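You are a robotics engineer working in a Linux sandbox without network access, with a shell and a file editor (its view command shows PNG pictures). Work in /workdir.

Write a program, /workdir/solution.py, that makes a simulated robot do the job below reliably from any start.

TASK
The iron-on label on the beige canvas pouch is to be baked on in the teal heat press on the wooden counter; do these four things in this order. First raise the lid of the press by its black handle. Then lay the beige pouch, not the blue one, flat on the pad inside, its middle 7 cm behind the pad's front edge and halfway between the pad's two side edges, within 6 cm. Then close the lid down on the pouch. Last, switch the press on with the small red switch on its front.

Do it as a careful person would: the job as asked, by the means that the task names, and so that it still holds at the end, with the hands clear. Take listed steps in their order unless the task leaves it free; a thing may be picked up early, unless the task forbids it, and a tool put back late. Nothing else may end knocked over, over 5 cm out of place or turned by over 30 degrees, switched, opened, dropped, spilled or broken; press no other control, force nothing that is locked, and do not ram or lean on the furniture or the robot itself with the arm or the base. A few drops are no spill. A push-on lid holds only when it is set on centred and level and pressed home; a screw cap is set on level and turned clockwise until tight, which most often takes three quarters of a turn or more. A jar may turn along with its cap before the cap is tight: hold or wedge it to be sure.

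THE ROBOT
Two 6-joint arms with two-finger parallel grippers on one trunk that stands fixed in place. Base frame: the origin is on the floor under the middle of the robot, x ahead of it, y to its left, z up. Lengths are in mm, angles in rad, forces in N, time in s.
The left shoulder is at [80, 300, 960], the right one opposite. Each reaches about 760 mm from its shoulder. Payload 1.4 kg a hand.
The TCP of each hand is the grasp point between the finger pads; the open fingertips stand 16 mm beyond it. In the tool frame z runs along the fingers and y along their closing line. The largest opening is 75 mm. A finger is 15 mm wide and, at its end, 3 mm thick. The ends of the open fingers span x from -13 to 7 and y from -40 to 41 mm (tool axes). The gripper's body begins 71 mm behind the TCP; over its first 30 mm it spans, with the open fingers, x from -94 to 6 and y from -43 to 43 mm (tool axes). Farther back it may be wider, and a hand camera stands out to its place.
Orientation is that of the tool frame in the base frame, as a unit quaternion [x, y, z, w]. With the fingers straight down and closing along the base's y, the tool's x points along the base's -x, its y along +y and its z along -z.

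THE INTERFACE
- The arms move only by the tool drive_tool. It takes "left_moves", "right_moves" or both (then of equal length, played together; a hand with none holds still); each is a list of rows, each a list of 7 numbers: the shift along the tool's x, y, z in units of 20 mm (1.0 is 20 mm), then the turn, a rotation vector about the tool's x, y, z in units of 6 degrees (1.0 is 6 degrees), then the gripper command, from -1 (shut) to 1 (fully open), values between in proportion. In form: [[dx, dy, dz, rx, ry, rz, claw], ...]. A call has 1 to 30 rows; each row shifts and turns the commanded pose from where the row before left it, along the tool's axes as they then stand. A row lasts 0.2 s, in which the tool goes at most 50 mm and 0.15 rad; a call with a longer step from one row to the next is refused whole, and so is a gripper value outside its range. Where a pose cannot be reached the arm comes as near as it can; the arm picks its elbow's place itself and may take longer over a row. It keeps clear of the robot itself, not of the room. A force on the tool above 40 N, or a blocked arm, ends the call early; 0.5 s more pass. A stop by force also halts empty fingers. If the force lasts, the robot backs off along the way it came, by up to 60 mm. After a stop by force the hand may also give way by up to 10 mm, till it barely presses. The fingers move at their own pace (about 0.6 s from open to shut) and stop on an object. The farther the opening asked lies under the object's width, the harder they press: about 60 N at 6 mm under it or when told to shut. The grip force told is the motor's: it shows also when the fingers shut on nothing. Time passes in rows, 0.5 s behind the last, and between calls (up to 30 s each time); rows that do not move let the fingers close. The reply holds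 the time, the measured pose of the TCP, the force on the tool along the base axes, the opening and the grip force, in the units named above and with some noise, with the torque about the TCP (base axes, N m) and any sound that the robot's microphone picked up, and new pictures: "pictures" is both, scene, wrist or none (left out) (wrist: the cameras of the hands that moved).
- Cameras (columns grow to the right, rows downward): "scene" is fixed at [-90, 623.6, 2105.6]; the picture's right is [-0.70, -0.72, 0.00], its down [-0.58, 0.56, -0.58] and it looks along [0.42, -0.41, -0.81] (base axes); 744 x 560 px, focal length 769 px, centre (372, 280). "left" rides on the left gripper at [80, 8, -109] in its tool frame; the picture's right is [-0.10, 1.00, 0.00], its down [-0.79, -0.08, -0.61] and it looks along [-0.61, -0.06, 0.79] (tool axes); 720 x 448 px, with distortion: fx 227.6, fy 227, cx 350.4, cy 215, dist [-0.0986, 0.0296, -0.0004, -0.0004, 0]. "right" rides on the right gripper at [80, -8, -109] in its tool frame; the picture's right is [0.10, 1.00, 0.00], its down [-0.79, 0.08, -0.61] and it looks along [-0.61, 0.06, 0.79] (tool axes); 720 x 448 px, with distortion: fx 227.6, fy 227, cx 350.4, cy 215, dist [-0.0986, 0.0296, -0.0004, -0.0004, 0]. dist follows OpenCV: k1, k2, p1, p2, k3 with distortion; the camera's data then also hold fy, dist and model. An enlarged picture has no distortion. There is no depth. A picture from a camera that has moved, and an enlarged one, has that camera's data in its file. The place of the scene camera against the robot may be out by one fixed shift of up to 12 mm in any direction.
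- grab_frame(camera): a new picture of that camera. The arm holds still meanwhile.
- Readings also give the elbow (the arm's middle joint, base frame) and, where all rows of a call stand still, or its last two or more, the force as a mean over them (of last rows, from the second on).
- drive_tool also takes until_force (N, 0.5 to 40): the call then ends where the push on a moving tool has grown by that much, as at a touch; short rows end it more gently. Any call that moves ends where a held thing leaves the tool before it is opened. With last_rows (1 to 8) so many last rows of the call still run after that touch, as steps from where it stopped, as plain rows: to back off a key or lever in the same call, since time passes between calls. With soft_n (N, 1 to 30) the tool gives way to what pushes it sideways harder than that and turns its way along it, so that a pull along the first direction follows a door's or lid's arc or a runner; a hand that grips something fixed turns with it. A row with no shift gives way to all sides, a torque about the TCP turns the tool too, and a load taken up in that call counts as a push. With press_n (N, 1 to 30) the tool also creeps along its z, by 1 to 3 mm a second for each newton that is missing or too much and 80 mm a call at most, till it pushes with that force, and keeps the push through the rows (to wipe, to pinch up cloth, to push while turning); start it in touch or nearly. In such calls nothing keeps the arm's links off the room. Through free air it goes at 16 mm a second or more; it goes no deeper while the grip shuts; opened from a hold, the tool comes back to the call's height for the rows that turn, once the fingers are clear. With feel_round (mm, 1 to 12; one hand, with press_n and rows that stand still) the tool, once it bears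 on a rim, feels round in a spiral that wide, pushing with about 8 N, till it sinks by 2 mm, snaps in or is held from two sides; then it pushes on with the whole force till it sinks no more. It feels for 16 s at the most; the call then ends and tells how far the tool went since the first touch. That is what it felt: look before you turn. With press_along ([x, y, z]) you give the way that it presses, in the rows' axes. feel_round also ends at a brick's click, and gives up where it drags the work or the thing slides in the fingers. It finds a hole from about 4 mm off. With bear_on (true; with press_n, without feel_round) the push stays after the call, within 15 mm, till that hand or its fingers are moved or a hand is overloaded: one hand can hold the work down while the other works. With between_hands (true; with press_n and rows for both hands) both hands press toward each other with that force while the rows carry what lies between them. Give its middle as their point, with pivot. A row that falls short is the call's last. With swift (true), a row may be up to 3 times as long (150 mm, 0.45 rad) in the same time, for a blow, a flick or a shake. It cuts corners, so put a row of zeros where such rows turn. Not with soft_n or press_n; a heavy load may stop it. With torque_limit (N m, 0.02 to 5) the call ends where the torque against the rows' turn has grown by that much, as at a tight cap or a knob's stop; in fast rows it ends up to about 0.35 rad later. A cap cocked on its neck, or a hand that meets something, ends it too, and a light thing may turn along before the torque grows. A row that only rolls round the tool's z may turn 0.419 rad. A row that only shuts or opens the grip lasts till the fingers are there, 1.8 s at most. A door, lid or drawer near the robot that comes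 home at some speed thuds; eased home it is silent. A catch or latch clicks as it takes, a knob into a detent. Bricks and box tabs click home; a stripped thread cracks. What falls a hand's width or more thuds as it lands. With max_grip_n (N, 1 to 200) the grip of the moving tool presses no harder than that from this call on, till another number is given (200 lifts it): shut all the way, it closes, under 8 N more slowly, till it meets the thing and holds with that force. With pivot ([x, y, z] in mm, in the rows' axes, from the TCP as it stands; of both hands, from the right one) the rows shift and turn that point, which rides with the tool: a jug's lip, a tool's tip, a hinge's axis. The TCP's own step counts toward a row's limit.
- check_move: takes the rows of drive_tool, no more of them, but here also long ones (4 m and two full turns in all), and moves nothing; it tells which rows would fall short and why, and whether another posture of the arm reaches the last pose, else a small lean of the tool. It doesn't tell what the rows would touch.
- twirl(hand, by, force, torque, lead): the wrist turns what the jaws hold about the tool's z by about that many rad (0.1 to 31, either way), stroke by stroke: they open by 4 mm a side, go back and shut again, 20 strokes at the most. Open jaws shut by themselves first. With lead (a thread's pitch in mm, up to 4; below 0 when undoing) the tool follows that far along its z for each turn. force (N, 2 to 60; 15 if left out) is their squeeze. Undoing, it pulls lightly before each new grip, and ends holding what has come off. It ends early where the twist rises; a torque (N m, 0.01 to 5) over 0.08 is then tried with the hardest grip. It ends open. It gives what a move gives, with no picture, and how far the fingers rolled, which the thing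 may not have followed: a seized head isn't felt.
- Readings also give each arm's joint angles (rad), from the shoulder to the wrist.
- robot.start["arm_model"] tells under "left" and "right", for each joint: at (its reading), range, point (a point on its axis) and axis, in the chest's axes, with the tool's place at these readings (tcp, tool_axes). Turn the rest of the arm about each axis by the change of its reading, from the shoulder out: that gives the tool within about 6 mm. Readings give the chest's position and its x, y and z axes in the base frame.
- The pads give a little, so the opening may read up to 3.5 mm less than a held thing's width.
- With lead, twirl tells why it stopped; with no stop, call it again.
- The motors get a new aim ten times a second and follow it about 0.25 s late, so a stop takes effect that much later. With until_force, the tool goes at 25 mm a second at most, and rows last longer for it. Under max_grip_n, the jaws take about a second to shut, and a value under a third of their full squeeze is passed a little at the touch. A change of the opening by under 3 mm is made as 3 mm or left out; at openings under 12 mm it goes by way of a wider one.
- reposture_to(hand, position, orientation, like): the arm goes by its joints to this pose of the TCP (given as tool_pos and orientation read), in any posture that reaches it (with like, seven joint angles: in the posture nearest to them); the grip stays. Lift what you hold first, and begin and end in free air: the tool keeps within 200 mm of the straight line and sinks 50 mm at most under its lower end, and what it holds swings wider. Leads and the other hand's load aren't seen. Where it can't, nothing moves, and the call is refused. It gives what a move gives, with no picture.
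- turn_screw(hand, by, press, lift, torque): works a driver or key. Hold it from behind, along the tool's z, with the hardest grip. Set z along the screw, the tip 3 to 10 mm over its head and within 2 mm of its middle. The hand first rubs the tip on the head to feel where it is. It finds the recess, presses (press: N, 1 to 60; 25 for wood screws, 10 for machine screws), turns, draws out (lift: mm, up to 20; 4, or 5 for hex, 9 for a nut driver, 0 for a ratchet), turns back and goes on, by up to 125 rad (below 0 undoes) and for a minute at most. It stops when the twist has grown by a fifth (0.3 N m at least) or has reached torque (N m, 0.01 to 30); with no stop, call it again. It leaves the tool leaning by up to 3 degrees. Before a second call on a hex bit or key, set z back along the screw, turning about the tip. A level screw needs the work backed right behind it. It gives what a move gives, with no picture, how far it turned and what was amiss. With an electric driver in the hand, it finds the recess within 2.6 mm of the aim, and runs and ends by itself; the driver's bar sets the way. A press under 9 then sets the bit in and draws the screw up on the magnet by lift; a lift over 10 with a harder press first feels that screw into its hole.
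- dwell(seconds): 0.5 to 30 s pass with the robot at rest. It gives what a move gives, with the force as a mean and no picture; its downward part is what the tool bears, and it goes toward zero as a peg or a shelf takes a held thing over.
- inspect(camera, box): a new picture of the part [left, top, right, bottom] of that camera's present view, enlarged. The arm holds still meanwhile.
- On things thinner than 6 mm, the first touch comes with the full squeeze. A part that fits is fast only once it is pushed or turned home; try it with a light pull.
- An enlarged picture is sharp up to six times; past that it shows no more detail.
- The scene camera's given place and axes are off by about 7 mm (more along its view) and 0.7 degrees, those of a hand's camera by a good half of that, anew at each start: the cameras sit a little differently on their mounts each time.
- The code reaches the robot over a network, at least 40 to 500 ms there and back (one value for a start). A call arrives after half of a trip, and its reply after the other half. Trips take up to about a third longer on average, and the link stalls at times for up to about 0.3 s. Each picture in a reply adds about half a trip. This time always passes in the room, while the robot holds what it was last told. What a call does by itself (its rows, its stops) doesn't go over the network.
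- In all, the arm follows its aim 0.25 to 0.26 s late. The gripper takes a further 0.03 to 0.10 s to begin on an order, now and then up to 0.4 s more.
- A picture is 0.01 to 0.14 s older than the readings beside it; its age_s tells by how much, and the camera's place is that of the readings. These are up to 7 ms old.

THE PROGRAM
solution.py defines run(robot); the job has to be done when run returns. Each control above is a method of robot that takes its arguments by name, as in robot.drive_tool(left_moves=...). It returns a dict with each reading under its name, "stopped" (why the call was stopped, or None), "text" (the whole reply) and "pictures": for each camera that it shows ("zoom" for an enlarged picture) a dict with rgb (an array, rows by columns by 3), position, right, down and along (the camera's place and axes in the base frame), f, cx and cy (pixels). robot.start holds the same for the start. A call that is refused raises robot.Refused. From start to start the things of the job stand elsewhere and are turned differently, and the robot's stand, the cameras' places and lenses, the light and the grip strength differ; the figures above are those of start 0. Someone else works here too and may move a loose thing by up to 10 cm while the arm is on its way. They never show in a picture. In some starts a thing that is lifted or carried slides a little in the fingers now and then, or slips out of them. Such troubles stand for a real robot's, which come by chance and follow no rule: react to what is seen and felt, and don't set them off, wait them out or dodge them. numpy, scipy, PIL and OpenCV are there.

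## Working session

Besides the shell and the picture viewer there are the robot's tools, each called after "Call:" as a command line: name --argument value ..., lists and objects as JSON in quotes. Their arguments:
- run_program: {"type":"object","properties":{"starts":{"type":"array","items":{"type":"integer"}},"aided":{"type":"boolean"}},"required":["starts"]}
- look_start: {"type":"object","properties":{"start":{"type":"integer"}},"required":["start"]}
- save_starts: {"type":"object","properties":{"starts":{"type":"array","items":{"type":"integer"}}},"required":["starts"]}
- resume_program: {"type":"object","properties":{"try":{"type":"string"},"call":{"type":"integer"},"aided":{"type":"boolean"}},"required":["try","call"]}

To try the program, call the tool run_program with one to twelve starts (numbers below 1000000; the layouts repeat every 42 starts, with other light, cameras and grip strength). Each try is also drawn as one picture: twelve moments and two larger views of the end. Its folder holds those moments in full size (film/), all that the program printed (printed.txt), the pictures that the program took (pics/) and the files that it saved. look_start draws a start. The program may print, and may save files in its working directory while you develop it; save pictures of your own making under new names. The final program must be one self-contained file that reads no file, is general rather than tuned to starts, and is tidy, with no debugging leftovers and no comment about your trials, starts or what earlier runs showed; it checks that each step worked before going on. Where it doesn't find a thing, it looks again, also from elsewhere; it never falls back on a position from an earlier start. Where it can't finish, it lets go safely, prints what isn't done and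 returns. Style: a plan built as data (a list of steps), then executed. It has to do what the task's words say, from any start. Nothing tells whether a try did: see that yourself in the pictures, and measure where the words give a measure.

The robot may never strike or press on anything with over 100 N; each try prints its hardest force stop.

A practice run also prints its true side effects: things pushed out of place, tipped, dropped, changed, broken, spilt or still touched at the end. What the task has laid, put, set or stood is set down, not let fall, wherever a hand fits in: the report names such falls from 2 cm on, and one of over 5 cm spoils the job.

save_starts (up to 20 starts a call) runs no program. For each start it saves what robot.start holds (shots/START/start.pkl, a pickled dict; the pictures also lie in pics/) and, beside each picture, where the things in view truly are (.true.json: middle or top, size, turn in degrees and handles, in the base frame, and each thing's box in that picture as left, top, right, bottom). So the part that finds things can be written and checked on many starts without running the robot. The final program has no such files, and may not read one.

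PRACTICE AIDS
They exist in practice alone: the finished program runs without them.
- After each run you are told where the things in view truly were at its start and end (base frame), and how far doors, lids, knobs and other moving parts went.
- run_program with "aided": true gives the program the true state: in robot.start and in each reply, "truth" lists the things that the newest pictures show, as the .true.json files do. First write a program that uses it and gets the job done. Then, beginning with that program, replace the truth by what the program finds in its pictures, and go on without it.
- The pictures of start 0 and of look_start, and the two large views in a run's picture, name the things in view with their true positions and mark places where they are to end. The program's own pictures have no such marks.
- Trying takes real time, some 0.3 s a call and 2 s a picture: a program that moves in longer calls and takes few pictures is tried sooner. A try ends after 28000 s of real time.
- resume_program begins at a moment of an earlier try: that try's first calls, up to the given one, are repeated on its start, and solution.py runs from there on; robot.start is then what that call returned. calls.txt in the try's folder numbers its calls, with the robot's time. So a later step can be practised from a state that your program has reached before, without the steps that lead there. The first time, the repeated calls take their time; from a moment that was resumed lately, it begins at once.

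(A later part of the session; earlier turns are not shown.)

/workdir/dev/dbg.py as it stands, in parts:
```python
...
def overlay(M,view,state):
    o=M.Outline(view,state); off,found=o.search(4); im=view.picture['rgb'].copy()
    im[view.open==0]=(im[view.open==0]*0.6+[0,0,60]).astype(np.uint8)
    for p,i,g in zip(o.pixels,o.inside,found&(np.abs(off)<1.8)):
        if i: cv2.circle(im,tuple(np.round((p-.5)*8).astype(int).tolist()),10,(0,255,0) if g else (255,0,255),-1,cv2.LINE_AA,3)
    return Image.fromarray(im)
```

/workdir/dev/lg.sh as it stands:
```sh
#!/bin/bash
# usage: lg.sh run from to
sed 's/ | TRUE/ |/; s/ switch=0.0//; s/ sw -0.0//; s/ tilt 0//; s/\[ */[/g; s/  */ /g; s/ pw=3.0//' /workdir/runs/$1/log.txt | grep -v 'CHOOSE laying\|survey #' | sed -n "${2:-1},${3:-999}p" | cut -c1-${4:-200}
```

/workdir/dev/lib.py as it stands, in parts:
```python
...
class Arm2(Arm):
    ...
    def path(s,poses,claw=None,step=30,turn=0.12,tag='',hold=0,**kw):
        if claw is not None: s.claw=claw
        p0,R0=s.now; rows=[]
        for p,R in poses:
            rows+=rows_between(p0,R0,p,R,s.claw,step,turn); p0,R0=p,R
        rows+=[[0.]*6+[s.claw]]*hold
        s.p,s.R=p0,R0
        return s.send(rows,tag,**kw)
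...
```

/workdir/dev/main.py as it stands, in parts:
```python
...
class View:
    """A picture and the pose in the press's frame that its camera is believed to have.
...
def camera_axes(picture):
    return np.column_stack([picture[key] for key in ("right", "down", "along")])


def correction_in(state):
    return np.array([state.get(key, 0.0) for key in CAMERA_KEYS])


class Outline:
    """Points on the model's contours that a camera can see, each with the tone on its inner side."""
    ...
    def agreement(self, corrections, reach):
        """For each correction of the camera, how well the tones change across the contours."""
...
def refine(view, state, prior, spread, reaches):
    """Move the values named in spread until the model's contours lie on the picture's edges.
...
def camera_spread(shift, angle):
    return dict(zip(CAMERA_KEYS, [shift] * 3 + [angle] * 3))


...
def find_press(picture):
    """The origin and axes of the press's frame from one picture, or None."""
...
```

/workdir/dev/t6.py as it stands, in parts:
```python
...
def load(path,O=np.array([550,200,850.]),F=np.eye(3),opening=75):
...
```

Call:
run_program --starts '[1,3,7,8,22,24]' --aided true

```text
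start 1: the program ran to its end; ended at 135 s after 70 calls; force stops 0; side effects: none; picture: runs/017_start1/film.png
truly, at the start (base frame, mm): heat press lid middle [706.0, 250.0, 957.0], turned to -0.0 degrees (shut 0.0, open 55.0); canvas pouch middle [624.0, -34.0, 853.0], turned -179.0 degrees; heat press power switch middle [539.0, 130.0, 874.0], turned to -0.0 degrees (shut 0.0, open 40.0); heat press heat dial middle [540.0, 200.0, 882.0], turned to 0.0 degrees (shut 0.0, open 180.0); creased cotton square middle [680.0, -410.0, 865.0], its own corners [[552.0, -285.0, 867.0], [551.0, -533.0, 864.0], [809.0, -532.0, 865.0], [810.0, -285.0, 864.0]], 99% lying open; wool pressing mat middle [680.0, -410.0, 856.0], turned -90.0 degrees; tumble dryer start button middle [504.0, 515.0, 760.0], slid to -0.0 (shut 0.0, open 2.0); tumble dryer power button middle [504.0, 620.0, 760.0], slid to -0.0 (shut 0.0, open 2.0); mug middle [650.0, 570.0, 897.0], turned -90.0 degrees
truly, at the end (base frame, mm): heat press lid middle [763.0, 250.0, 1123.0], turned to 50.9 degrees (shut 0.0, open 55.0); canvas pouch middle [624.0, -34.0, 853.0], turned -179.0 degrees; heat press pad top [700.0, 250.0, 925.0], turned -90.0 degrees; heat press power switch middle [539.0, 130.0, 874.0], turned to -0.0 degrees (shut 0.0, open 40.0)
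truly, parts that move: heat press lid turns from 0 (shut) to 55 (open) degrees: -0 at the start, -0 to 50.9 on the way, 50.9 at the end; heat press power switch turns from 0 (shut) to 40 (open) degrees: -0 at the start, -0 to -0 on the way, -0 at the end; heat press heat dial turns from 0 (shut) to 180 (open) degrees: 0 at the start, 0 to 0 on the way, 0 at the end; tumble dryer start button slides from 0 (shut) to 2 (open) mm: -0 at the start, -0 to -0 on the way, -0 at the end; tumble dryer power button slides from 0 (shut) to 2 (open) mm: -0 at the start, -0 to -0 on the way, -0 at the end; pressing bench top left drawer slides from 0 (shut) to 353 (open) mm: 0 at the start, 0 to 0 on the way, 0 at the end
raise the lid: the left hand's picture does not show the press clearly; looking again
raise the lid: the handle is not between the fingers; looking again
raise the lid: the handle is not between the fingers; looking again
raise the lid: the handle is not between the fingers; looking again
raise the lid: the handle is not between the fingers; looking again
not done: raise the lid, lay the beige pouch on the pad, close the lid, switch the press on, take the hands away

start 3: the program ran to its end; ended at 121 s after 68 calls; force stops 0; side effects: none; picture: runs/017_start3/film.png
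truly, at the start (base frame, mm): heat press lid middle [706.0, 300.0, 957.0], turned to -0.0 degrees (shut 0.0, open 55.0); canvas pouch middle [584.0, -6.0, 853.0], turned -84.0 degrees; heat press power switch middle [539.0, 180.0, 874.0], turned to -0.0 degrees (shut 0.0, open 40.0); heat press heat dial middle [540.0, 250.0, 882.0], turned to 0.0 degrees (shut 0.0, open 180.0); creased cotton square middle [680.0, -360.0, 865.0], its own corners [[552.0, -235.0, 867.0], [551.0, -483.0, 864.0], [809.0, -482.0, 865.0], [810.0, -235.0, 864.0]], 99% lying open; wool pressing mat middle [680.0, -360.0, 856.0], turned -90.0 degrees; tumble dryer start button middle [504.0, 565.0, 760.0], slid to -0.0 (shut 0.0, open 2.0); tumble dryer power button middle [504.0, 670.0, 760.0], slid to -0.0 (shut 0.0, open 2.0)
truly, at the end (base frame, mm): heat press lid middle [763.0, 300.0, 1123.0], turned to 50.8 degrees (shut 0.0, open 55.0); canvas pouch middle [584.0, -6.0, 853.0], turned -84.0 degrees; heat press pad top [700.0, 300.0, 925.0], turned -90.0 degrees; heat press power switch middle [539.0, 180.0, 874.0], turned to -0.0 degrees (shut 0.0, open 40.0)
truly, parts that move: heat press lid turns from 0 (shut) to 55 (open) degrees: -0 at the start, -0 to 50.8 on the way, 50.8 at the end; heat press power switch turns from 0 (shut) to 40 (open) degrees: -0 at the start, -0 to -0 on the way, -0 at the end; heat press heat dial turns from 0 (shut) to 180 (open) degrees: 0 at the start, 0 to 0 on the way, 0 at the end; tumble dryer start button slides from 0 (shut) to 2 (open) mm: -0 at the start, -0 to -0 on the way, -0 at the end; tumble dryer power button slides from 0 (shut) to 2 (open) mm: -0 at the start, -0 to -0 on the way, -0 at the end; pressing bench top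 left drawer slides from 0 (shut) to 353 (open) mm: 0 at the start, 0 to 0 on the way, 0 at the end
raise the lid: stopped in row 12 (left hand): the arm was blocked; the commanded pose is now the measured one; looking again
raise the lid: the left hand's picture does not show the press clearly; looking again
raise the lid: the handle is not between the fingers; looking again
raise the lid: the handle is not between the fingers; looking again
raise the lid: the handle is not between the fingers; looking again
not done: raise the lid, lay the beige pouch on the pad, close the lid, switch the press on, take the hands away

start 7: the program ran to its end; ended at 204 s after 110 calls; force stops 0; side effects: none; picture: runs/017_start7/film.png
truly, at the start (base frame, mm): heat press lid middle [706.0, 150.0, 957.0], turned to -0.0 degrees (shut 0.0, open 55.0); canvas pouch middle [547.0, -140.0, 853.0], turned -105.0 degrees; heat press power switch middle [539.0, 30.0, 874.0], turned to -0.0 degrees (shut 0.0, open 40.0); tumble dryer start button middle [504.0, 415.0, 760.0], slid to -0.0 (shut 0.0, open 2.0); heat press heat dial middle [540.0, 100.0, 882.0], turned to 0.0 degrees (shut 0.0, open 180.0); tumble dryer power button middle [504.0, 520.0, 760.0], slid to -0.0 (shut 0.0, open 2.0); mug middle [650.0, 470.0, 897.0], turned -90.0 degrees; creased cotton square middle [680.0, -510.0, 865.0], its own corners [[552.0, -385.0, 867.0], [551.0, -633.0, 864.0], [809.0, -632.0, 865.0], [810.0, -385.0, 864.0]], 99% lying open; wool pressing mat middle [680.0, -510.0, 856.0], turned -90.0 degrees; heat press middle [755.0, 150.0, 910.0], turned -90.0 degrees; tumble dryer program dial middle [496.0, 675.0, 776.0], turned to -0.0 degrees (shut 0.0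, open 315.0); kettle switch middle [803.0, 483.0, 888.0], turned to 0.0 degrees (shut 0.0, open 14.0)
truly, at the end (base frame, mm): heat press lid middle [706.0, 150.0, 958.0], turned to 0.2 degrees (shut 0.0, open 55.0); canvas pouch middle [625.0, 150.0, 928.0], turned -90.0 degrees; heat press power switch middle [539.0, 30.0, 882.0], turned to 40.0 degrees (shut 0.0, open 40.0); tumble dryer program dial middle [496.0, 675.0, 776.0], turned to -0.0 degrees (shut 0.0, open 315.0); tumble dryer start button middle [504.0, 415.0, 760.0], slid to -0.0 (shut 0.0, open 2.0)
truly, parts that move: heat press lid turns from 0 (shut) to 55 (open) degrees: -0 at the start, -0 to 52.4 on the way, 0.2 at the end; heat press power switch turns from 0 (shut) to 40 (open) degrees: -0 at the start, -0 to 40 on the way, 40 at the end; tumble dryer start button slides from 0 (shut) to 2 (open) mm: -0 at the start, -0 to -0 on the way, -0 at the end; heat press heat dial turns from 0 (shut) to 180 (open) degrees: 0 at the start, 0 to 0 on the way, 0 at the end; tumble dryer power button slides from 0 (shut) to 2 (open) mm: -0 at the start, -0 to -0 on the way, -0 at the end; tumble dryer program dial turns from 0 (shut) to 315 (open) degrees: -0 at the start, -0 to -0 on the way, -0 at the end; kettle switch turns from 0 (shut) to 14 (open) degrees: 0 at the start, 0 to 0 on the way, 0 at the end; pressing bench top left drawer slides from 0 (shut) to 353 (open) mm: 0 at the start, 0 to 0 on the way, 0 at the end
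raise the lid: stopped in row 12 (left hand): the arm was blocked; the commanded pose is now the measured one; looking again
all steps are done

start 8: the program ran to its end; ended at 135 s after 67 calls; force stops 0; side effects: none; picture: runs/017_start8/film.png
truly, at the start (base frame, mm): heat press lid middle [676.0, -323.0, 957.0], turned to -0.0 degrees (shut 0.0, open 55.0); canvas pouch middle [395.0, -467.0, 853.0], turned 82.0 degrees; heat press power switch middle [473.0, -289.0, 874.0], turned to -0.0 degrees (shut 0.0, open 40.0); heat press heat dial middle [523.0, -241.0, 882.0], turned to 0.0 degrees (shut 0.0, open 180.0); pressing bench top left drawer middle [610.0, -440.0, 650.0], slid to 0.0 (shut 0.0, open 353.0); heat press middle [711.0, -357.0, 910.0], turned -135.0 degrees
truly, at the end (base frame, mm): heat press lid middle [717.0, -364.0, 1124.0], turned to 51.2 degrees (shut 0.0, open 55.0); canvas pouch middle [395.0, -467.0, 853.0], turned 82.0 degrees; heat press pad top [672.0, -318.0, 925.0], turned -135.0 degrees; heat press power switch middle [473.0, -289.0, 874.0], turned to -0.0 degrees (shut 0.0, open 40.0); creased cotton square middle [191.0, -771.0, 865.0], its own corners [[188.0, -592.0, 867.0], [13.0, -767.0, 864.0], [196.0, -949.0, 865.0], [371.0, -774.0, 864.0]], 99% lying open; wool pressing mat middle [191.0, -771.0, 856.0], turned -135.0 degrees
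truly, parts that move: heat press lid turns from 0 (shut) to 55 (open) degrees: -0 at the start, -0 to 51.2 on the way, 51.2 at the end; heat press power switch turns from 0 (shut) to 40 (open) degrees: -0 at the start, -0 to -0 on the way, -0 at the end; heat press heat dial turns from 0 (shut) to 180 (open) degrees: 0 at the start, 0 to 0 on the way, 0 at the end; pressing bench top left drawer slides from 0 (shut) to 353 (open) mm: 0 at the start, 0 to 0 on the way, 0 at the end
raise the lid: the right hand's picture does not show the press clearly; looking again
raise the lid: the handle is not between the fingers; looking again
raise the lid: the handle is not between the fingers; looking again
raise the lid: the handle is not between the fingers; looking again
raise the lid: the handle is not between the fingers; looking again
not done: raise the lid, lay the beige pouch on the pad, close the lid, switch the press on, take the hands away

start 22: the program ran to its end; ended at 114 s after 67 calls; force stops 0; side effects: none; picture: runs/017_start22/film.png
truly, at the start (base frame, mm): heat press lid middle [676.0, -323.0, 957.0], turned to -0.0 degrees (shut 0.0, open 55.0); canvas pouch middle [383.0, -448.0, 853.0], turned 152.0 degrees; heat press power switch middle [473.0, -289.0, 874.0], turned to -0.0 degrees (shut 0.0, open 40.0); heat press heat dial middle [523.0, -241.0, 882.0], turned to 0.0 degrees (shut 0.0, open 180.0); pressing bench top left drawer middle [610.0, -440.0, 650.0], slid to 0.0 (shut 0.0, open 353.0); heat press middle [711.0, -357.0, 910.0], turned -135.0 degrees
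truly, at the end (base frame, mm): heat press lid middle [717.0, -363.0, 1124.0], turned to 50.9 degrees (shut 0.0, open 55.0); canvas pouch middle [383.0, -448.0, 853.0], turned 152.0 degrees; heat press pad top [672.0, -318.0, 925.0], turned -135.0 degrees; heat press power switch middle [473.0, -289.0, 874.0], turned to -0.0 degrees (shut 0.0, open 40.0); creased cotton square middle [191.0, -771.0, 865.0], its own corners [[188.0, -592.0, 867.0], [13.0, -767.0, 864.0], [196.0, -949.0, 865.0], [371.0, -774.0, 864.0]], 99% lying open; wool pressing mat middle [191.0, -771.0, 856.0], turned -135.0 degrees
truly, parts that move: heat press lid turns from 0 (shut) to 55 (open) degrees: -0 at the start, -0 to 50.9 on the way, 50.9 at the end; heat press power switch turns from 0 (shut) to 40 (open) degrees: -0 at the start, -0 to -0 on the way, -0 at the end; heat press heat dial turns from 0 (shut) to 180 (open) degrees: 0 at the start, 0 to 0 on the way, 0 at the end; pressing bench top left drawer slides from 0 (shut) to 353 (open) mm: 0 at the start, 0 to 0 on the way, 0 at the end; kettle switch turns from 0 (shut) to 14 (open) degrees: 0 at the start, 0 to 0 on the way, 0 at the end
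raise the lid: the right hand's picture does not show the press clearly; looking again
raise the lid: the handle is not between the fingers; looking again
raise the lid: the handle is not between the fingers; looking again
raise the lid: the handle is not between the fingers; looking again
raise the lid: the handle is not between the fingers; looking again
not done: raise the lid, lay the beige pouch on the pad, close the lid, switch the press on, take the hands away

start 24: the program ran to its end; ended at 213 s after 111 calls; force stops 0; side effects: none; picture: runs/017_start24/film.png
truly, at the start (base frame, mm): heat press lid middle [676.0, -323.0, 957.0], turned to -0.0 degrees (shut 0.0, open 55.0); canvas pouch middle [386.0, -443.0, 853.0], turned 121.0 degrees; heat press power switch middle [473.0, -289.0, 874.0], turned to -0.0 degrees (shut 0.0, open 40.0); heat press heat dial middle [523.0, -241.0, 882.0], turned to 0.0 degrees (shut 0.0, open 180.0); pressing bench top left drawer middle [610.0, -440.0, 650.0], slid to 0.0 (shut 0.0, open 353.0); heat press middle [711.0, -357.0, 910.0], turned -135.0 degrees
truly, at the end (base frame, mm): heat press lid middle [676.0, -322.0, 958.0], turned to 0.3 degrees (shut 0.0, open 55.0); canvas pouch middle [622.0, -269.0, 928.0], turned 150.0 degrees; heat press pad top [672.0, -318.0, 925.0], turned -135.0 degrees; heat press power switch middle [473.0, -289.0, 882.0], turned to 40.0 degrees (shut 0.0, open 40.0); creased cotton square middle [191.0, -771.0, 865.0], its own corners [[188.0, -592.0, 867.0], [13.0, -767.0, 864.0], [196.0, -949.0, 865.0], [371.0, -774.0, 864.0]], 99% lying open; wool pressing mat middle [191.0, -771.0, 856.0], turned -135.0 degrees
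truly, parts that move: heat press lid turns from 0 (shut) to 55 (open) degrees: -0 at the start, -0 to 50.8 on the way, 0.3 at the end; heat press power switch turns from 0 (shut) to 40 (open) degrees: -0 at the start, -0 to 40 on the way, 40 at the end; heat press heat dial turns from 0 (shut) to 180 (open) degrees: 0 at the start, 0 to 0 on the way, 0 at the end; pressing bench top left drawer slides from 0 (shut) to 353 (open) mm: 0 at the start, 0 to 0 on the way, 0 at the end; tumble dryer start button slides from 0 (shut) to 2 (open) mm: -0 at the start, -0 to -0 on the way, -0 at the end
all steps are done
```

```bash
cd /workdir; for s in 1 3; do dev/lg.sh 017_start$s 1 34 200 | sed 's/ lead \[[^]]*\]//; s/ pouch \[.*//' | cut -c1-175; done
```

```text
===== raise the lid
CHOOSE handle 2.92 (left 1 -15 20 -40 0) base 1.69 margin 0.39 cpu 1.3
 #4 r t=9 foll/travel p [-295.3 -771.6 246.7] err [1.1 1.9 2.9] [-0.2 -0.5 0. ] w 75.0 F [2. 0. 2.] m 0.93 | lid -0.0
 #5 l t=15 foll/travel p [-109.4 19.8 201. ] err [-1.3 -1.1 2. ] [-0.1 -0.3 -0.2] w 56.0 F [3. -0. 2.] m 0.55 | lid -0.0
LOOK #7 left d [-6.5 -15.3 12.2 3.2 -3.9 -1.2] tot [-6.5 -15.3 12.2] [3.2 -3.9 -1.2] good 190/214 label 5/5 lid=-0.4 pu=74.1 pv=-281.8 pyaw=1.3 | lid -0.0
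CHOOSE handle 1.70 (left 1 -15 20 -40 0) base 1.69 margin 0.36 cpu 0.9
 #8 l t=20 foll/reach p [-67.2 9.4 177.5] err [0.2 -0.6 -3.9] [0.2 0.4 -0. ] w 56.0 F [-2. -2. 1.] m 0.60 | lid -0.0
LOOK #10 left d [1.6 -1.5 0.9 0. 0.3 -0.5] tot [-4.9 -16.7 13. ] [3.1 -3.6 -1.8] good 164/198 label 9/9 lid=-0.3 pu=74.0 pv=-281.7 pyaw=1.3 | lid -0.0
 #11 l t=23 foll/reach p [-26.4 -2.2 163.7] err [0.2 -1.2 -2.9] [-0.3 0.6 0.1] w 56.0 F [-5. 2. -0.] m 0.61 | lid -0.0
 #12 l t=27 grip/swing_ p [-24.9 -2.3 166.9] err [0. 0. 0.] [0. 0. 0.] w 19.9 F [-3. 0. -0.] m 0.61 | lid -0.0
 #13 l t=30 foll/swing_ p [-15.8 -1.1 227.8] err [9.1 1.2 60.9] [1.6 -6.4 -0.3] w 19.9 F [2. -0. -11.] m 0.57 | lid 8.4
 #14 l t=34 foll/lead_t p [45.8 -0.3 341.7] err [-3.7 0.8 -23.1] [0.7 5.2 0.6] w 19.2 F [-16. 2. -7.] m 0.55 | lid 27.1
 #15 l t=38 foll/lead_t p [169.2 0.4 461.8] err [0. 0.6 0.6] [0. 0.6 0. ] w 18.2 F [-1. -0. 2.] m 0.32 | lid 50.8
 #15 l t=38 let_/swing_ p [169.2 0.4 461.8] err [0. 0. 0.] [0. 0. 0.] w 18.2 F [-1. -0. 2.] m 0.32 | lid 50.8
 #16 l t=39 grip/let_go p [170.6 0.7 460. ] err [0. 0. 0.] [0. 0. 0.] w 56.2 F [-7. 0. -2.] m 0.32 | lid 50.9
 #17 l t=42 let_/swing_ p [102.6 18.1 437.2] err [0.6 -0.8 1.3] [-0.1 -0.2 -0.1] w 56.2 F [10. -1. 4.] m 0.51 | lid 50.9
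LOOK FAILED 19 the left hand's picture does not show the press clearly
!!! raise the lid: the left hand's picture does not show the press clearly; looking again
CHOOSE handle 3.09 (left 1 -15 20 -40 25) base 1.94 margin 0.40 cpu 1.2
 #21 l t=49 foll/travel p [-110.2 45.7 200. ] err [-2. -0.2 2.3] [-0.2 -0.3 -0. ] w 56.2 F [4. -1. 1.] m 0.55 | lid 50.9
LOOK #23 left d [-0.2 1.3 -0.9 0.1 -0.3 0. ] tot [-5.2 -15.4 12.2] [3.2 -4. -1.7] good 101/172 label 11/11 lid=0.1 pu=74.2 pv=-282.1 pyaw=1.3 | lid 50.9
CHOOSE handle 1.94 (left 1 -15 20 -40 25) base 1.94 margin 0.39 cpu 0.9
 #24 l t=54 foll/reach p [-68. 34. 180.6] err [-0.8 -1. -4.2] [0.1 0.5 -0.3] w 56.2 F [-3. 1. -0.] m 0.57 | lid 50.9
LOOK #26 left d [-3.9 8. -0.7 0.1 -1.1 0.2] tot [-9.1 -7.4 11.5] [3.4 -5.1 -1.5] good 92/173 label 10/10 lid=0.3 pu=74.7 pv=-281.6 pyaw=1.3 | lid 50.9
 #27 l t=58 foll/reach p [-25.2 23.6 167.3] err [1. -0.4 -3.1] [0.1 0.5 0.1] w 56.2 F [-4. 1. -1.] m 0.59 | lid 50.9
 #28 l t=62 grip/swing_ p [-24.9 23.4 167.8] err [0. 0. 0.] [0. 0. 0.] w 0.0 F [-4. 1. 0.] m 0.59 | lid 50.9
!!! raise the lid: the handle is not between the fingers; looking again
 #29 l t=64 grip/let_go p [-24.8 23.6 167.9] err [0. 0. 0.] [0. 0. 0.] w 55.9 F [-3. 3. -0.] m 0.59 | lid 50.9
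 #30 l t=66 let_/carry_ p [-93.9 40.2 194.6] err [-1. -1.6 1.3] [-0.2 -0.4 -0.1] w 55.9 F [5. -1. 1.] m 0.57 | lid 50.9
CHOOSE handle 2.22 (left 1 -15 20 -40 0) base 1.69 margin 0.29 cpu 1.1
 #32 l t=69 foll/travel p [-109.8 21. 200.9] err [-1.8 0.1 -0. ] [0.1 0.2 -0.2] w 55.9 F [6. 1. 1.] m 0.61 | lid 50.9
LOOK #34 left d [2.1 -7.8 -0.2 -0.3 0.7 -0.1] tot [-7. -15.2 11.3] [3. -4.4 -1.7] good 113/186 label 12/12 lid=0.7 pu=74.6 pv=-282.2 pyaw=1.3 | lid 50.9
CHOOSE handle 2.05 (left 1 -15 20 -40 -25) base 1.94 margin 0.30 cpu 1.0
 #35 l t=74 foll/reach p [-68.1 -15.9 184.2] err [-1.3 -0.9 -4.2] [-0.2 0.9 0.2] w 55.9 F [-3. 0. -0.] m 0.64 | lid 50.9
===== raise the lid
CHOOSE handle 2.93 (left 1 -15 20 -40 0) base 1.69 margin 0.41 cpu 1.3
 #4 r t=8 foll/travel p [-303.1 -822.4 249.1] err [-0.6 0.4 1.4] [-0.1 -0.1 -0.2] w 74.9 F [2. 1. -1.] m 0.93 | lid -0.0
 #5 l t=15 foll/travel p [-110.1 21.4 199.8] err [-2. 0.4 0.9] [-0.3 -0.1 0.2] w 56.2 F [3. -0. 0.] m 0.48 | lid -0.0
LOOK #7 left d [3.3 -6.8 0.8 0.8 -1.4 0.8] tot [3.3 -6.8 0.8] [0.8 -1.4 0.8] good 169/188 label 0/0 lid=-0.3 pu=34.1 pv=-306.1 pyaw=95.8 | lid -0.0
CHOOSE handle 1.70 (left 1 -15 20 -40 0) base 1.69 margin 0.43 cpu 0.8
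 #8 l t=19 foll/reach p [-68.5 8.3 178.8] err [-1.1 -1.6 -3.2] [-0.2 0.2 -0.2] w 56.2 F [-5. -1. -3.] m 0.49 | lid -0.0
LOOK #10 left d [0.2 0.5 0.1 0.2 -0.1 0.2] tot [3.5 -6.3 0.9] [1. -1.5 1. ] good 162/191 label 1/1 lid=-0.3 pu=34.0 pv=-306.2 pyaw=95.8 | lid -0.0
 #11 l t=22 foll/reach p [-25.7 -0.6 165.8] err [1. 0.4 -0.5] [0.3 0.3 -0.1] w 56.2 F [-5. 1. 0.] m 0.50 | lid -0.0
 #12 l t=25 grip/swing_ p [-24.2 -0.8 167.2] err [0. 0. 0.] [0. 0. 0.] w 19.8 F [-1. 1. 1.] m 0.50 | lid 0.0
 #13 ['stopped in row 12 (left hand): the arm was blocked; the commanded pose is now the measured one']
 #13 l t=28 foll/swing_ p [-17.9 -0.4 216.5] err [6.4 0.5 49.3] [1.2 -4.3 -0.5] w 19.8 F [1. 1. 0.] m 0.48 | lid 7.2
!!! raise the lid: stopped in row 12 (left hand): the arm was blocked; the commanded pose is now the measured one; looking again
 #13 l t=28 let_/carry_ p [-17.9 -0.4 216.5] err [0. 0. 0.] [0. 0. 0.] w 19.8 F [1. 1. 0.] m 0.48 | lid 7.2
 #14 l t=30 grip/let_go p [-17.9 0. 216.4] err [0. 0. 0.] [0. 0. 0.] w 55.8 F [-0. -0. 0.] m 0.48 | lid 7.2
 #15 l t=32 let_/carry_ p [-87. 17.6 244.3] err [-1.2 -0.7 1.9] [0.4 -0.6 -0.2] w 55.8 F [3. -1. 1.] m 0.45 | lid 7.2
CHOOSE handle 1.96 (left 1 -15 20 -40 25) base 1.94 margin 0.43 cpu 0.9
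 #17 l t=35 foll/travel p [-103.7 45.6 242. ] err [-1.3 -0.3 1.8] [0.6 -0.6 -0. ] w 55.8 F [2. -1. 0.] m 0.43 | lid 7.2
LOOK #19 left d [0.3 0.2 0.3 -0.5 0.3 -0.3] tot [3.8 -6.1 1.2] [0.5 -1.2 0.7] good 145/171 label 0/0 lid=7.0 pu=34.1 pv=-306.2 pyaw=95.7 | lid 7.2
CHOOSE handle 1.94 (left 1 -15 20 -40 25) base 1.94 margin 0.43 cpu 0.9
 #20 l t=39 foll/reach p [-61.7 34.2 222.6] err [-1.1 -0.8 -4.9] [0.3 0.5 -0.2] w 55.8 F [-3. -0. 0.] m 0.45 | lid 7.2
 #21 l t=40 foll/reach p [-60.4 36.1 229.4] err [0.2 1.1 1.9] [0.3 -0.5 0.2] w 55.8 F [2. -0. -0.] m 0.45 | lid 7.2
LOOK #23 left d [-0.2 -1.1 0.9 0.2 0.1 0.1] tot [3.6 -7.1 2. ] [0.7 -1. 0.8] good 143/176 label 0/0 lid=7.0 pu=34.1 pv=-306.2 pyaw=95.7 | lid 7.2
 #24 l t=43 foll/reach p [-17.4 24.2 215.6] err [1.1 0.2 -0.7] [0.3 -0.2 -0.2] w 55.8 F [-6. 1. -2.] m 0.47 | lid 7.2
 #25 l t=46 grip/swing_ p [-16.5 23.7 216.7] err [0. 0. 0.] [0. 0. 0.] w 19.8 F [-5. -1. 0.] m 0.47 | lid 7.1
 #26 l t=50 foll/lead_t p [45.3 24.5 342.9] err [-2.8 0.8 -17.3] [0.4 3.9 0.2] w 19.1 F [-12. 1. -4.] m 0.49 | lid 27.1
 #27 l t=53 foll/lead_t p [166.6 26.4 463.6] err [-1.9 1.9 1.3] [0.8 -0.1 0.6] w 18.4 F [-8. 2. -2.] m 0.41 | lid 50.8
 #27 l t=53 let_/swing_ p [166.6 26.4 463.6] err [0. 0. 0.] [0. 0. 0.] w 18.4 F [-8. 2. -2.] m 0.41 | lid 50.8
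 #28 l t=55 grip/let_go p [166.2 27.6 464.4] err [0. 0. 0.] [0. 0. 0.] w 56.2 F [0. 0. 0.] m 0.41 | lid 50.8
 #29 l t=57 let_/swing_ p [98.6 43.4 439.8] err [1. -2.5 -0.5] [0.5 -0. -0.1] w 56.2 F [7. 1. 2.] m 0.51 | lid 50.8
LOOK FAILED 31 the left hand's picture does not show the press clearly
!!! raise the lid: the left hand's picture does not show the press clearly; looking again
CHOOSE handle 2.93 (left 1 0 20 -40 0) base 1.58 margin 0.37 cpu 1.2
 #33 l t=65 foll/travel p [-108.9 0.1 238.9] err [-3.5 0.1 -0.2] [0.1 -0.4 -0.1] w 56.2 F [3. 1. -2.] m 0.54 | lid 50.8
```

```bash
cd /workdir; ls runs/017_start1/pics | head -40; cat dev/dbg.py; cat dev/mont.py
```

```text
000_left.json
000_left.png
000_right.json
000_right.png
000_scene.json
000_scene.png
001_scene.json
001_scene.png
002_scene.json
002_scene.png
003_scene.json
003_scene.png
008_scene.json
008_scene.png
009_left.json
009_left.png
011_scene.json
011_scene.png
012_left.json
012_left.png
023_scene.json
023_scene.png
024_left.json
024_left.png
025_scene.json
025_scene.png
028_scene.json
028_scene.png
029_left.json
029_left.png
031_scene.json
031_scene.png
032_left.json
032_left.png
038_scene.json
038_scene.png
040_scene.json
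040_scene.png
041_left.json
041_left.png
import numpy as np, cv2
from PIL import Image
def overlay(M,view,state):
    o=M.Outline(view,state); off,found=o.search(4); im=view.picture['rgb'].copy()
    im[view.open==0]=(im[view.open==0]*0.6+[0,0,60]).astype(np.uint8)
    for p,i,g in zip(o.pixels,o.inside,found&(np.abs(off)<1.8)):
        if i: cv2.circle(im,tuple(np.round((p-.5)*8).astype(int).tolist()),10,(0,255,0) if g else (255,0,255),-1,cv2.LINE_AA,3)
    return Image.fromarray(im)
import sys
from PIL import Image
def mont(files,out,cols=2,scale=1.0):
    ims=[Image.open(f).convert('RGB') for f in files]
    w=max(i.width for i in ims); h=max(i.height for i in ims)
    W=Image.new('RGB',(w*cols,h*((len(ims)+cols-1)//cols)))
    for k,i in enumerate(ims): W.paste(i,(w*(k%cols),h*(k//cols)))
    if scale!=1: W=W.resize((int(W.width*scale),int(W.height*scale)),Image.LANCZOS)
    W.save(out)
if __name__=='__main__':
    mont(sys.argv[4:],sys.argv[1],int(sys.argv[2]),float(sys.argv[3]))
```

```bash
cd /workdir; cat > dev/rp.py <<'EOF'
"""load pictures of a run"""
import sys, json, glob, numpy as np
sys.path.insert(0,'/workdir/dev')
import main as M
from PIL import Image
from dbg import overlay
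np.set_printoptions(precision=1,suppress=True,linewidth=220)
def pic(path):
    d=json.load(open(path.replace('.png','.json'))); d={k:(np.array(v) if isinstance(v,list) else v) for k,v in d.items()}
    d['rgb']=np.array(Image.open(path).convert('RGB')); return d
def scene(run):
    fs=sorted(glob.glob(f'/workdir/runs/{run}/pics/*scene.png'))
    O,A=M.find_press(pic(fs[1]))
    def view(f):
        p=pic(f); return M.View(p,(p['position']-O)@A,A.T@M.camera_axes(p),M.MIDDLE)
    st={"lid":0.,"switch":0.,"edge":-70.}
    fit=M.refine(view(fs[2]),st,st,M.camera_spread(10,1),(7,5,4,3)).state
    return fs,view,fit,O,A
EOF
cat > dev/t9.py <<'EOF'
from rp import *
for run,names in (('017_start1',('023','025','028')),('017_start8',None)):
    fs,view,fit,O,A=scene(run)
    for k,f in enumerate(fs[5:8]):
        v=view(f); sc=[M.Outline(v,{**fit,'lid':a}).agreement(M.correction_in(fit),4) for a in np.arange(0,58,2.)]
        print(f,np.round(sc))
        m=M.refine(v,{**fit,'lid':51.},{**fit,'lid':51.},{'lid':2},(5,4,3)); print(m.state['lid'],{n:(int(m.good[m.names==n].sum()),int((m.names==n).sum())) for n in set(m.names)})
        overlay(M,v,m.state).save(f'/tmp/{run}_{k}.png')
EOF
cd dev; cat ../runs/017_start1/pics/023_scene.json | head -c 600; OMP_NUM_THREADS=1 python3 t9.py; python3 mont.py /tmp/m.png 2 1 /tmp/017_start1_0.png /tmp/017_start1_2.png /tmp/017_start8_0.png ../runs/017_start1/pics/024_left.png
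```

```text
{"position": [181.5, 498.5, 1906.2], "right": [-0.7846, -0.6199, 0.0], "down": [-0.5241, 0.6633, -0.5342], "along": [0.3312, -0.4192, -0.8453], "f": 769.3, "cx": 372.0, "cy": 280.0, "age_s": 0.093}/workdir/runs/017_start1/pics/011_scene.png [236. 198. 151. 153. 156. 153. 149. 149. 150. 148. 147. 146. 146. 145. 144. 145. 146. 145. 146. 144. 148. 145. 148. 141. 143. 144. 145. 127. 130.]
50.06399760633683 {np.str_('pad'): (24, 108), np.str_('bar'): (0, 26), np.str_('post'): (9, 11), np.str_('lid'): (8, 30), np.str_('leg'): (2, 26), np.str_('base'): (75, 110), np.str_('switch'): (16, 18), np.str_('trim'): (66, 77)}
/workdir/runs/017_start1/pics/023_scene.png [131. 129. 120. 126. 132. 135. 134. 134. 134. 135. 135. 133. 142. 138. 131. 138. 131. 135. 134. 142. 134. 134. 131. 139. 133. 158. 149. 137. 143.]
50.97917882320624 {np.str_('pad'): (67, 108), np.str_('bar'): (26, 26), np.str_('post'): (9, 13), np.str_('lid'): (4, 31), np.str_('leg'): (15, 26), np.str_('base'): (60, 111), np.str_('switch'): (0, 18), np.str_('trim'): (64, 77)}
/workdir/runs/017_start1/pics/025_scene.png [131. 130. 120. 127. 132. 135. 135. 134. 134. 136. 135. 133. 142. 138. 131. 138. 131. 135. 134. 142. 134. 134. 131. 139. 133. 158. 149. 136. 143.]
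50.97914018210038 {np.str_('pad'): (67, 108), np.str_('bar'): (26, 26), np.str_('post'): (9, 13), np.str_('lid'): (4, 31), np.str_('leg'): (16, 26), np.str_('base'): (60, 111), np.str_('switch'): (0, 18), np.str_('trim'): (64, 77)}
/workdir/runs/017_start8/pics/012_scene.png [248. 195. 165. 157. 151. 144. 139. 147. 150. 146. 146. 152. 148. 146. 146. 145. 143. 144. 143. 143. 143. 143. 143. 142. 142. 143. 142. 143. 142.]
51.0 {np.str_('pad'): (28, 84), np.str_('bar'): (0, 16), np.str_('post'): (17, 17), np.str_('lid'): (0, 20), np.str_('leg'): (0, 21), np.str_('base'): (77, 80), np.str_('switch'): (16, 18), np.str_('trim'): (75, 77)}
/workdir/runs/017_start8/pics/024_scene.png [148. 146. 148. 147. 147. 148. 148. 154. 160. 158. 158. 160. 162. 163. 163. 164. 164. 166. 166. 165. 165. 172. 172. 159. 165. 182. 183. 171. 172.]
51.225210255535956 {np.str_('pad'): (84, 84), np.str_('bar'): (14, 16), np.str_('post'): (17, 17), np.str_('lid'): (3, 21), np.str_('leg'): (17, 21), np.str_('base'): (79, 80), np.str_('switch'): (18, 18), np.str_('trim'): (77, 77)}
/workdir/runs/017_start8/pics/026_scene.png [148. 146. 148. 147. 147. 147. 148. 154. 160. 158. 158. 160. 162. 163. 163. 164. 164. 166. 166. 165. 165. 172. 171. 159. 164. 182. 183. 171. 172.]
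51.23162351547618 {np.str_('pad'): (84, 84), np.str_('bar'): (14, 16), np.str_('post'): (17, 17), np.str_('lid'): (3, 20), np.str_('leg'): (18, 21), np.str_('base'): (79, 80), np.str_('switch'): (18, 18), np.str_('trim'): (77, 77)}
```

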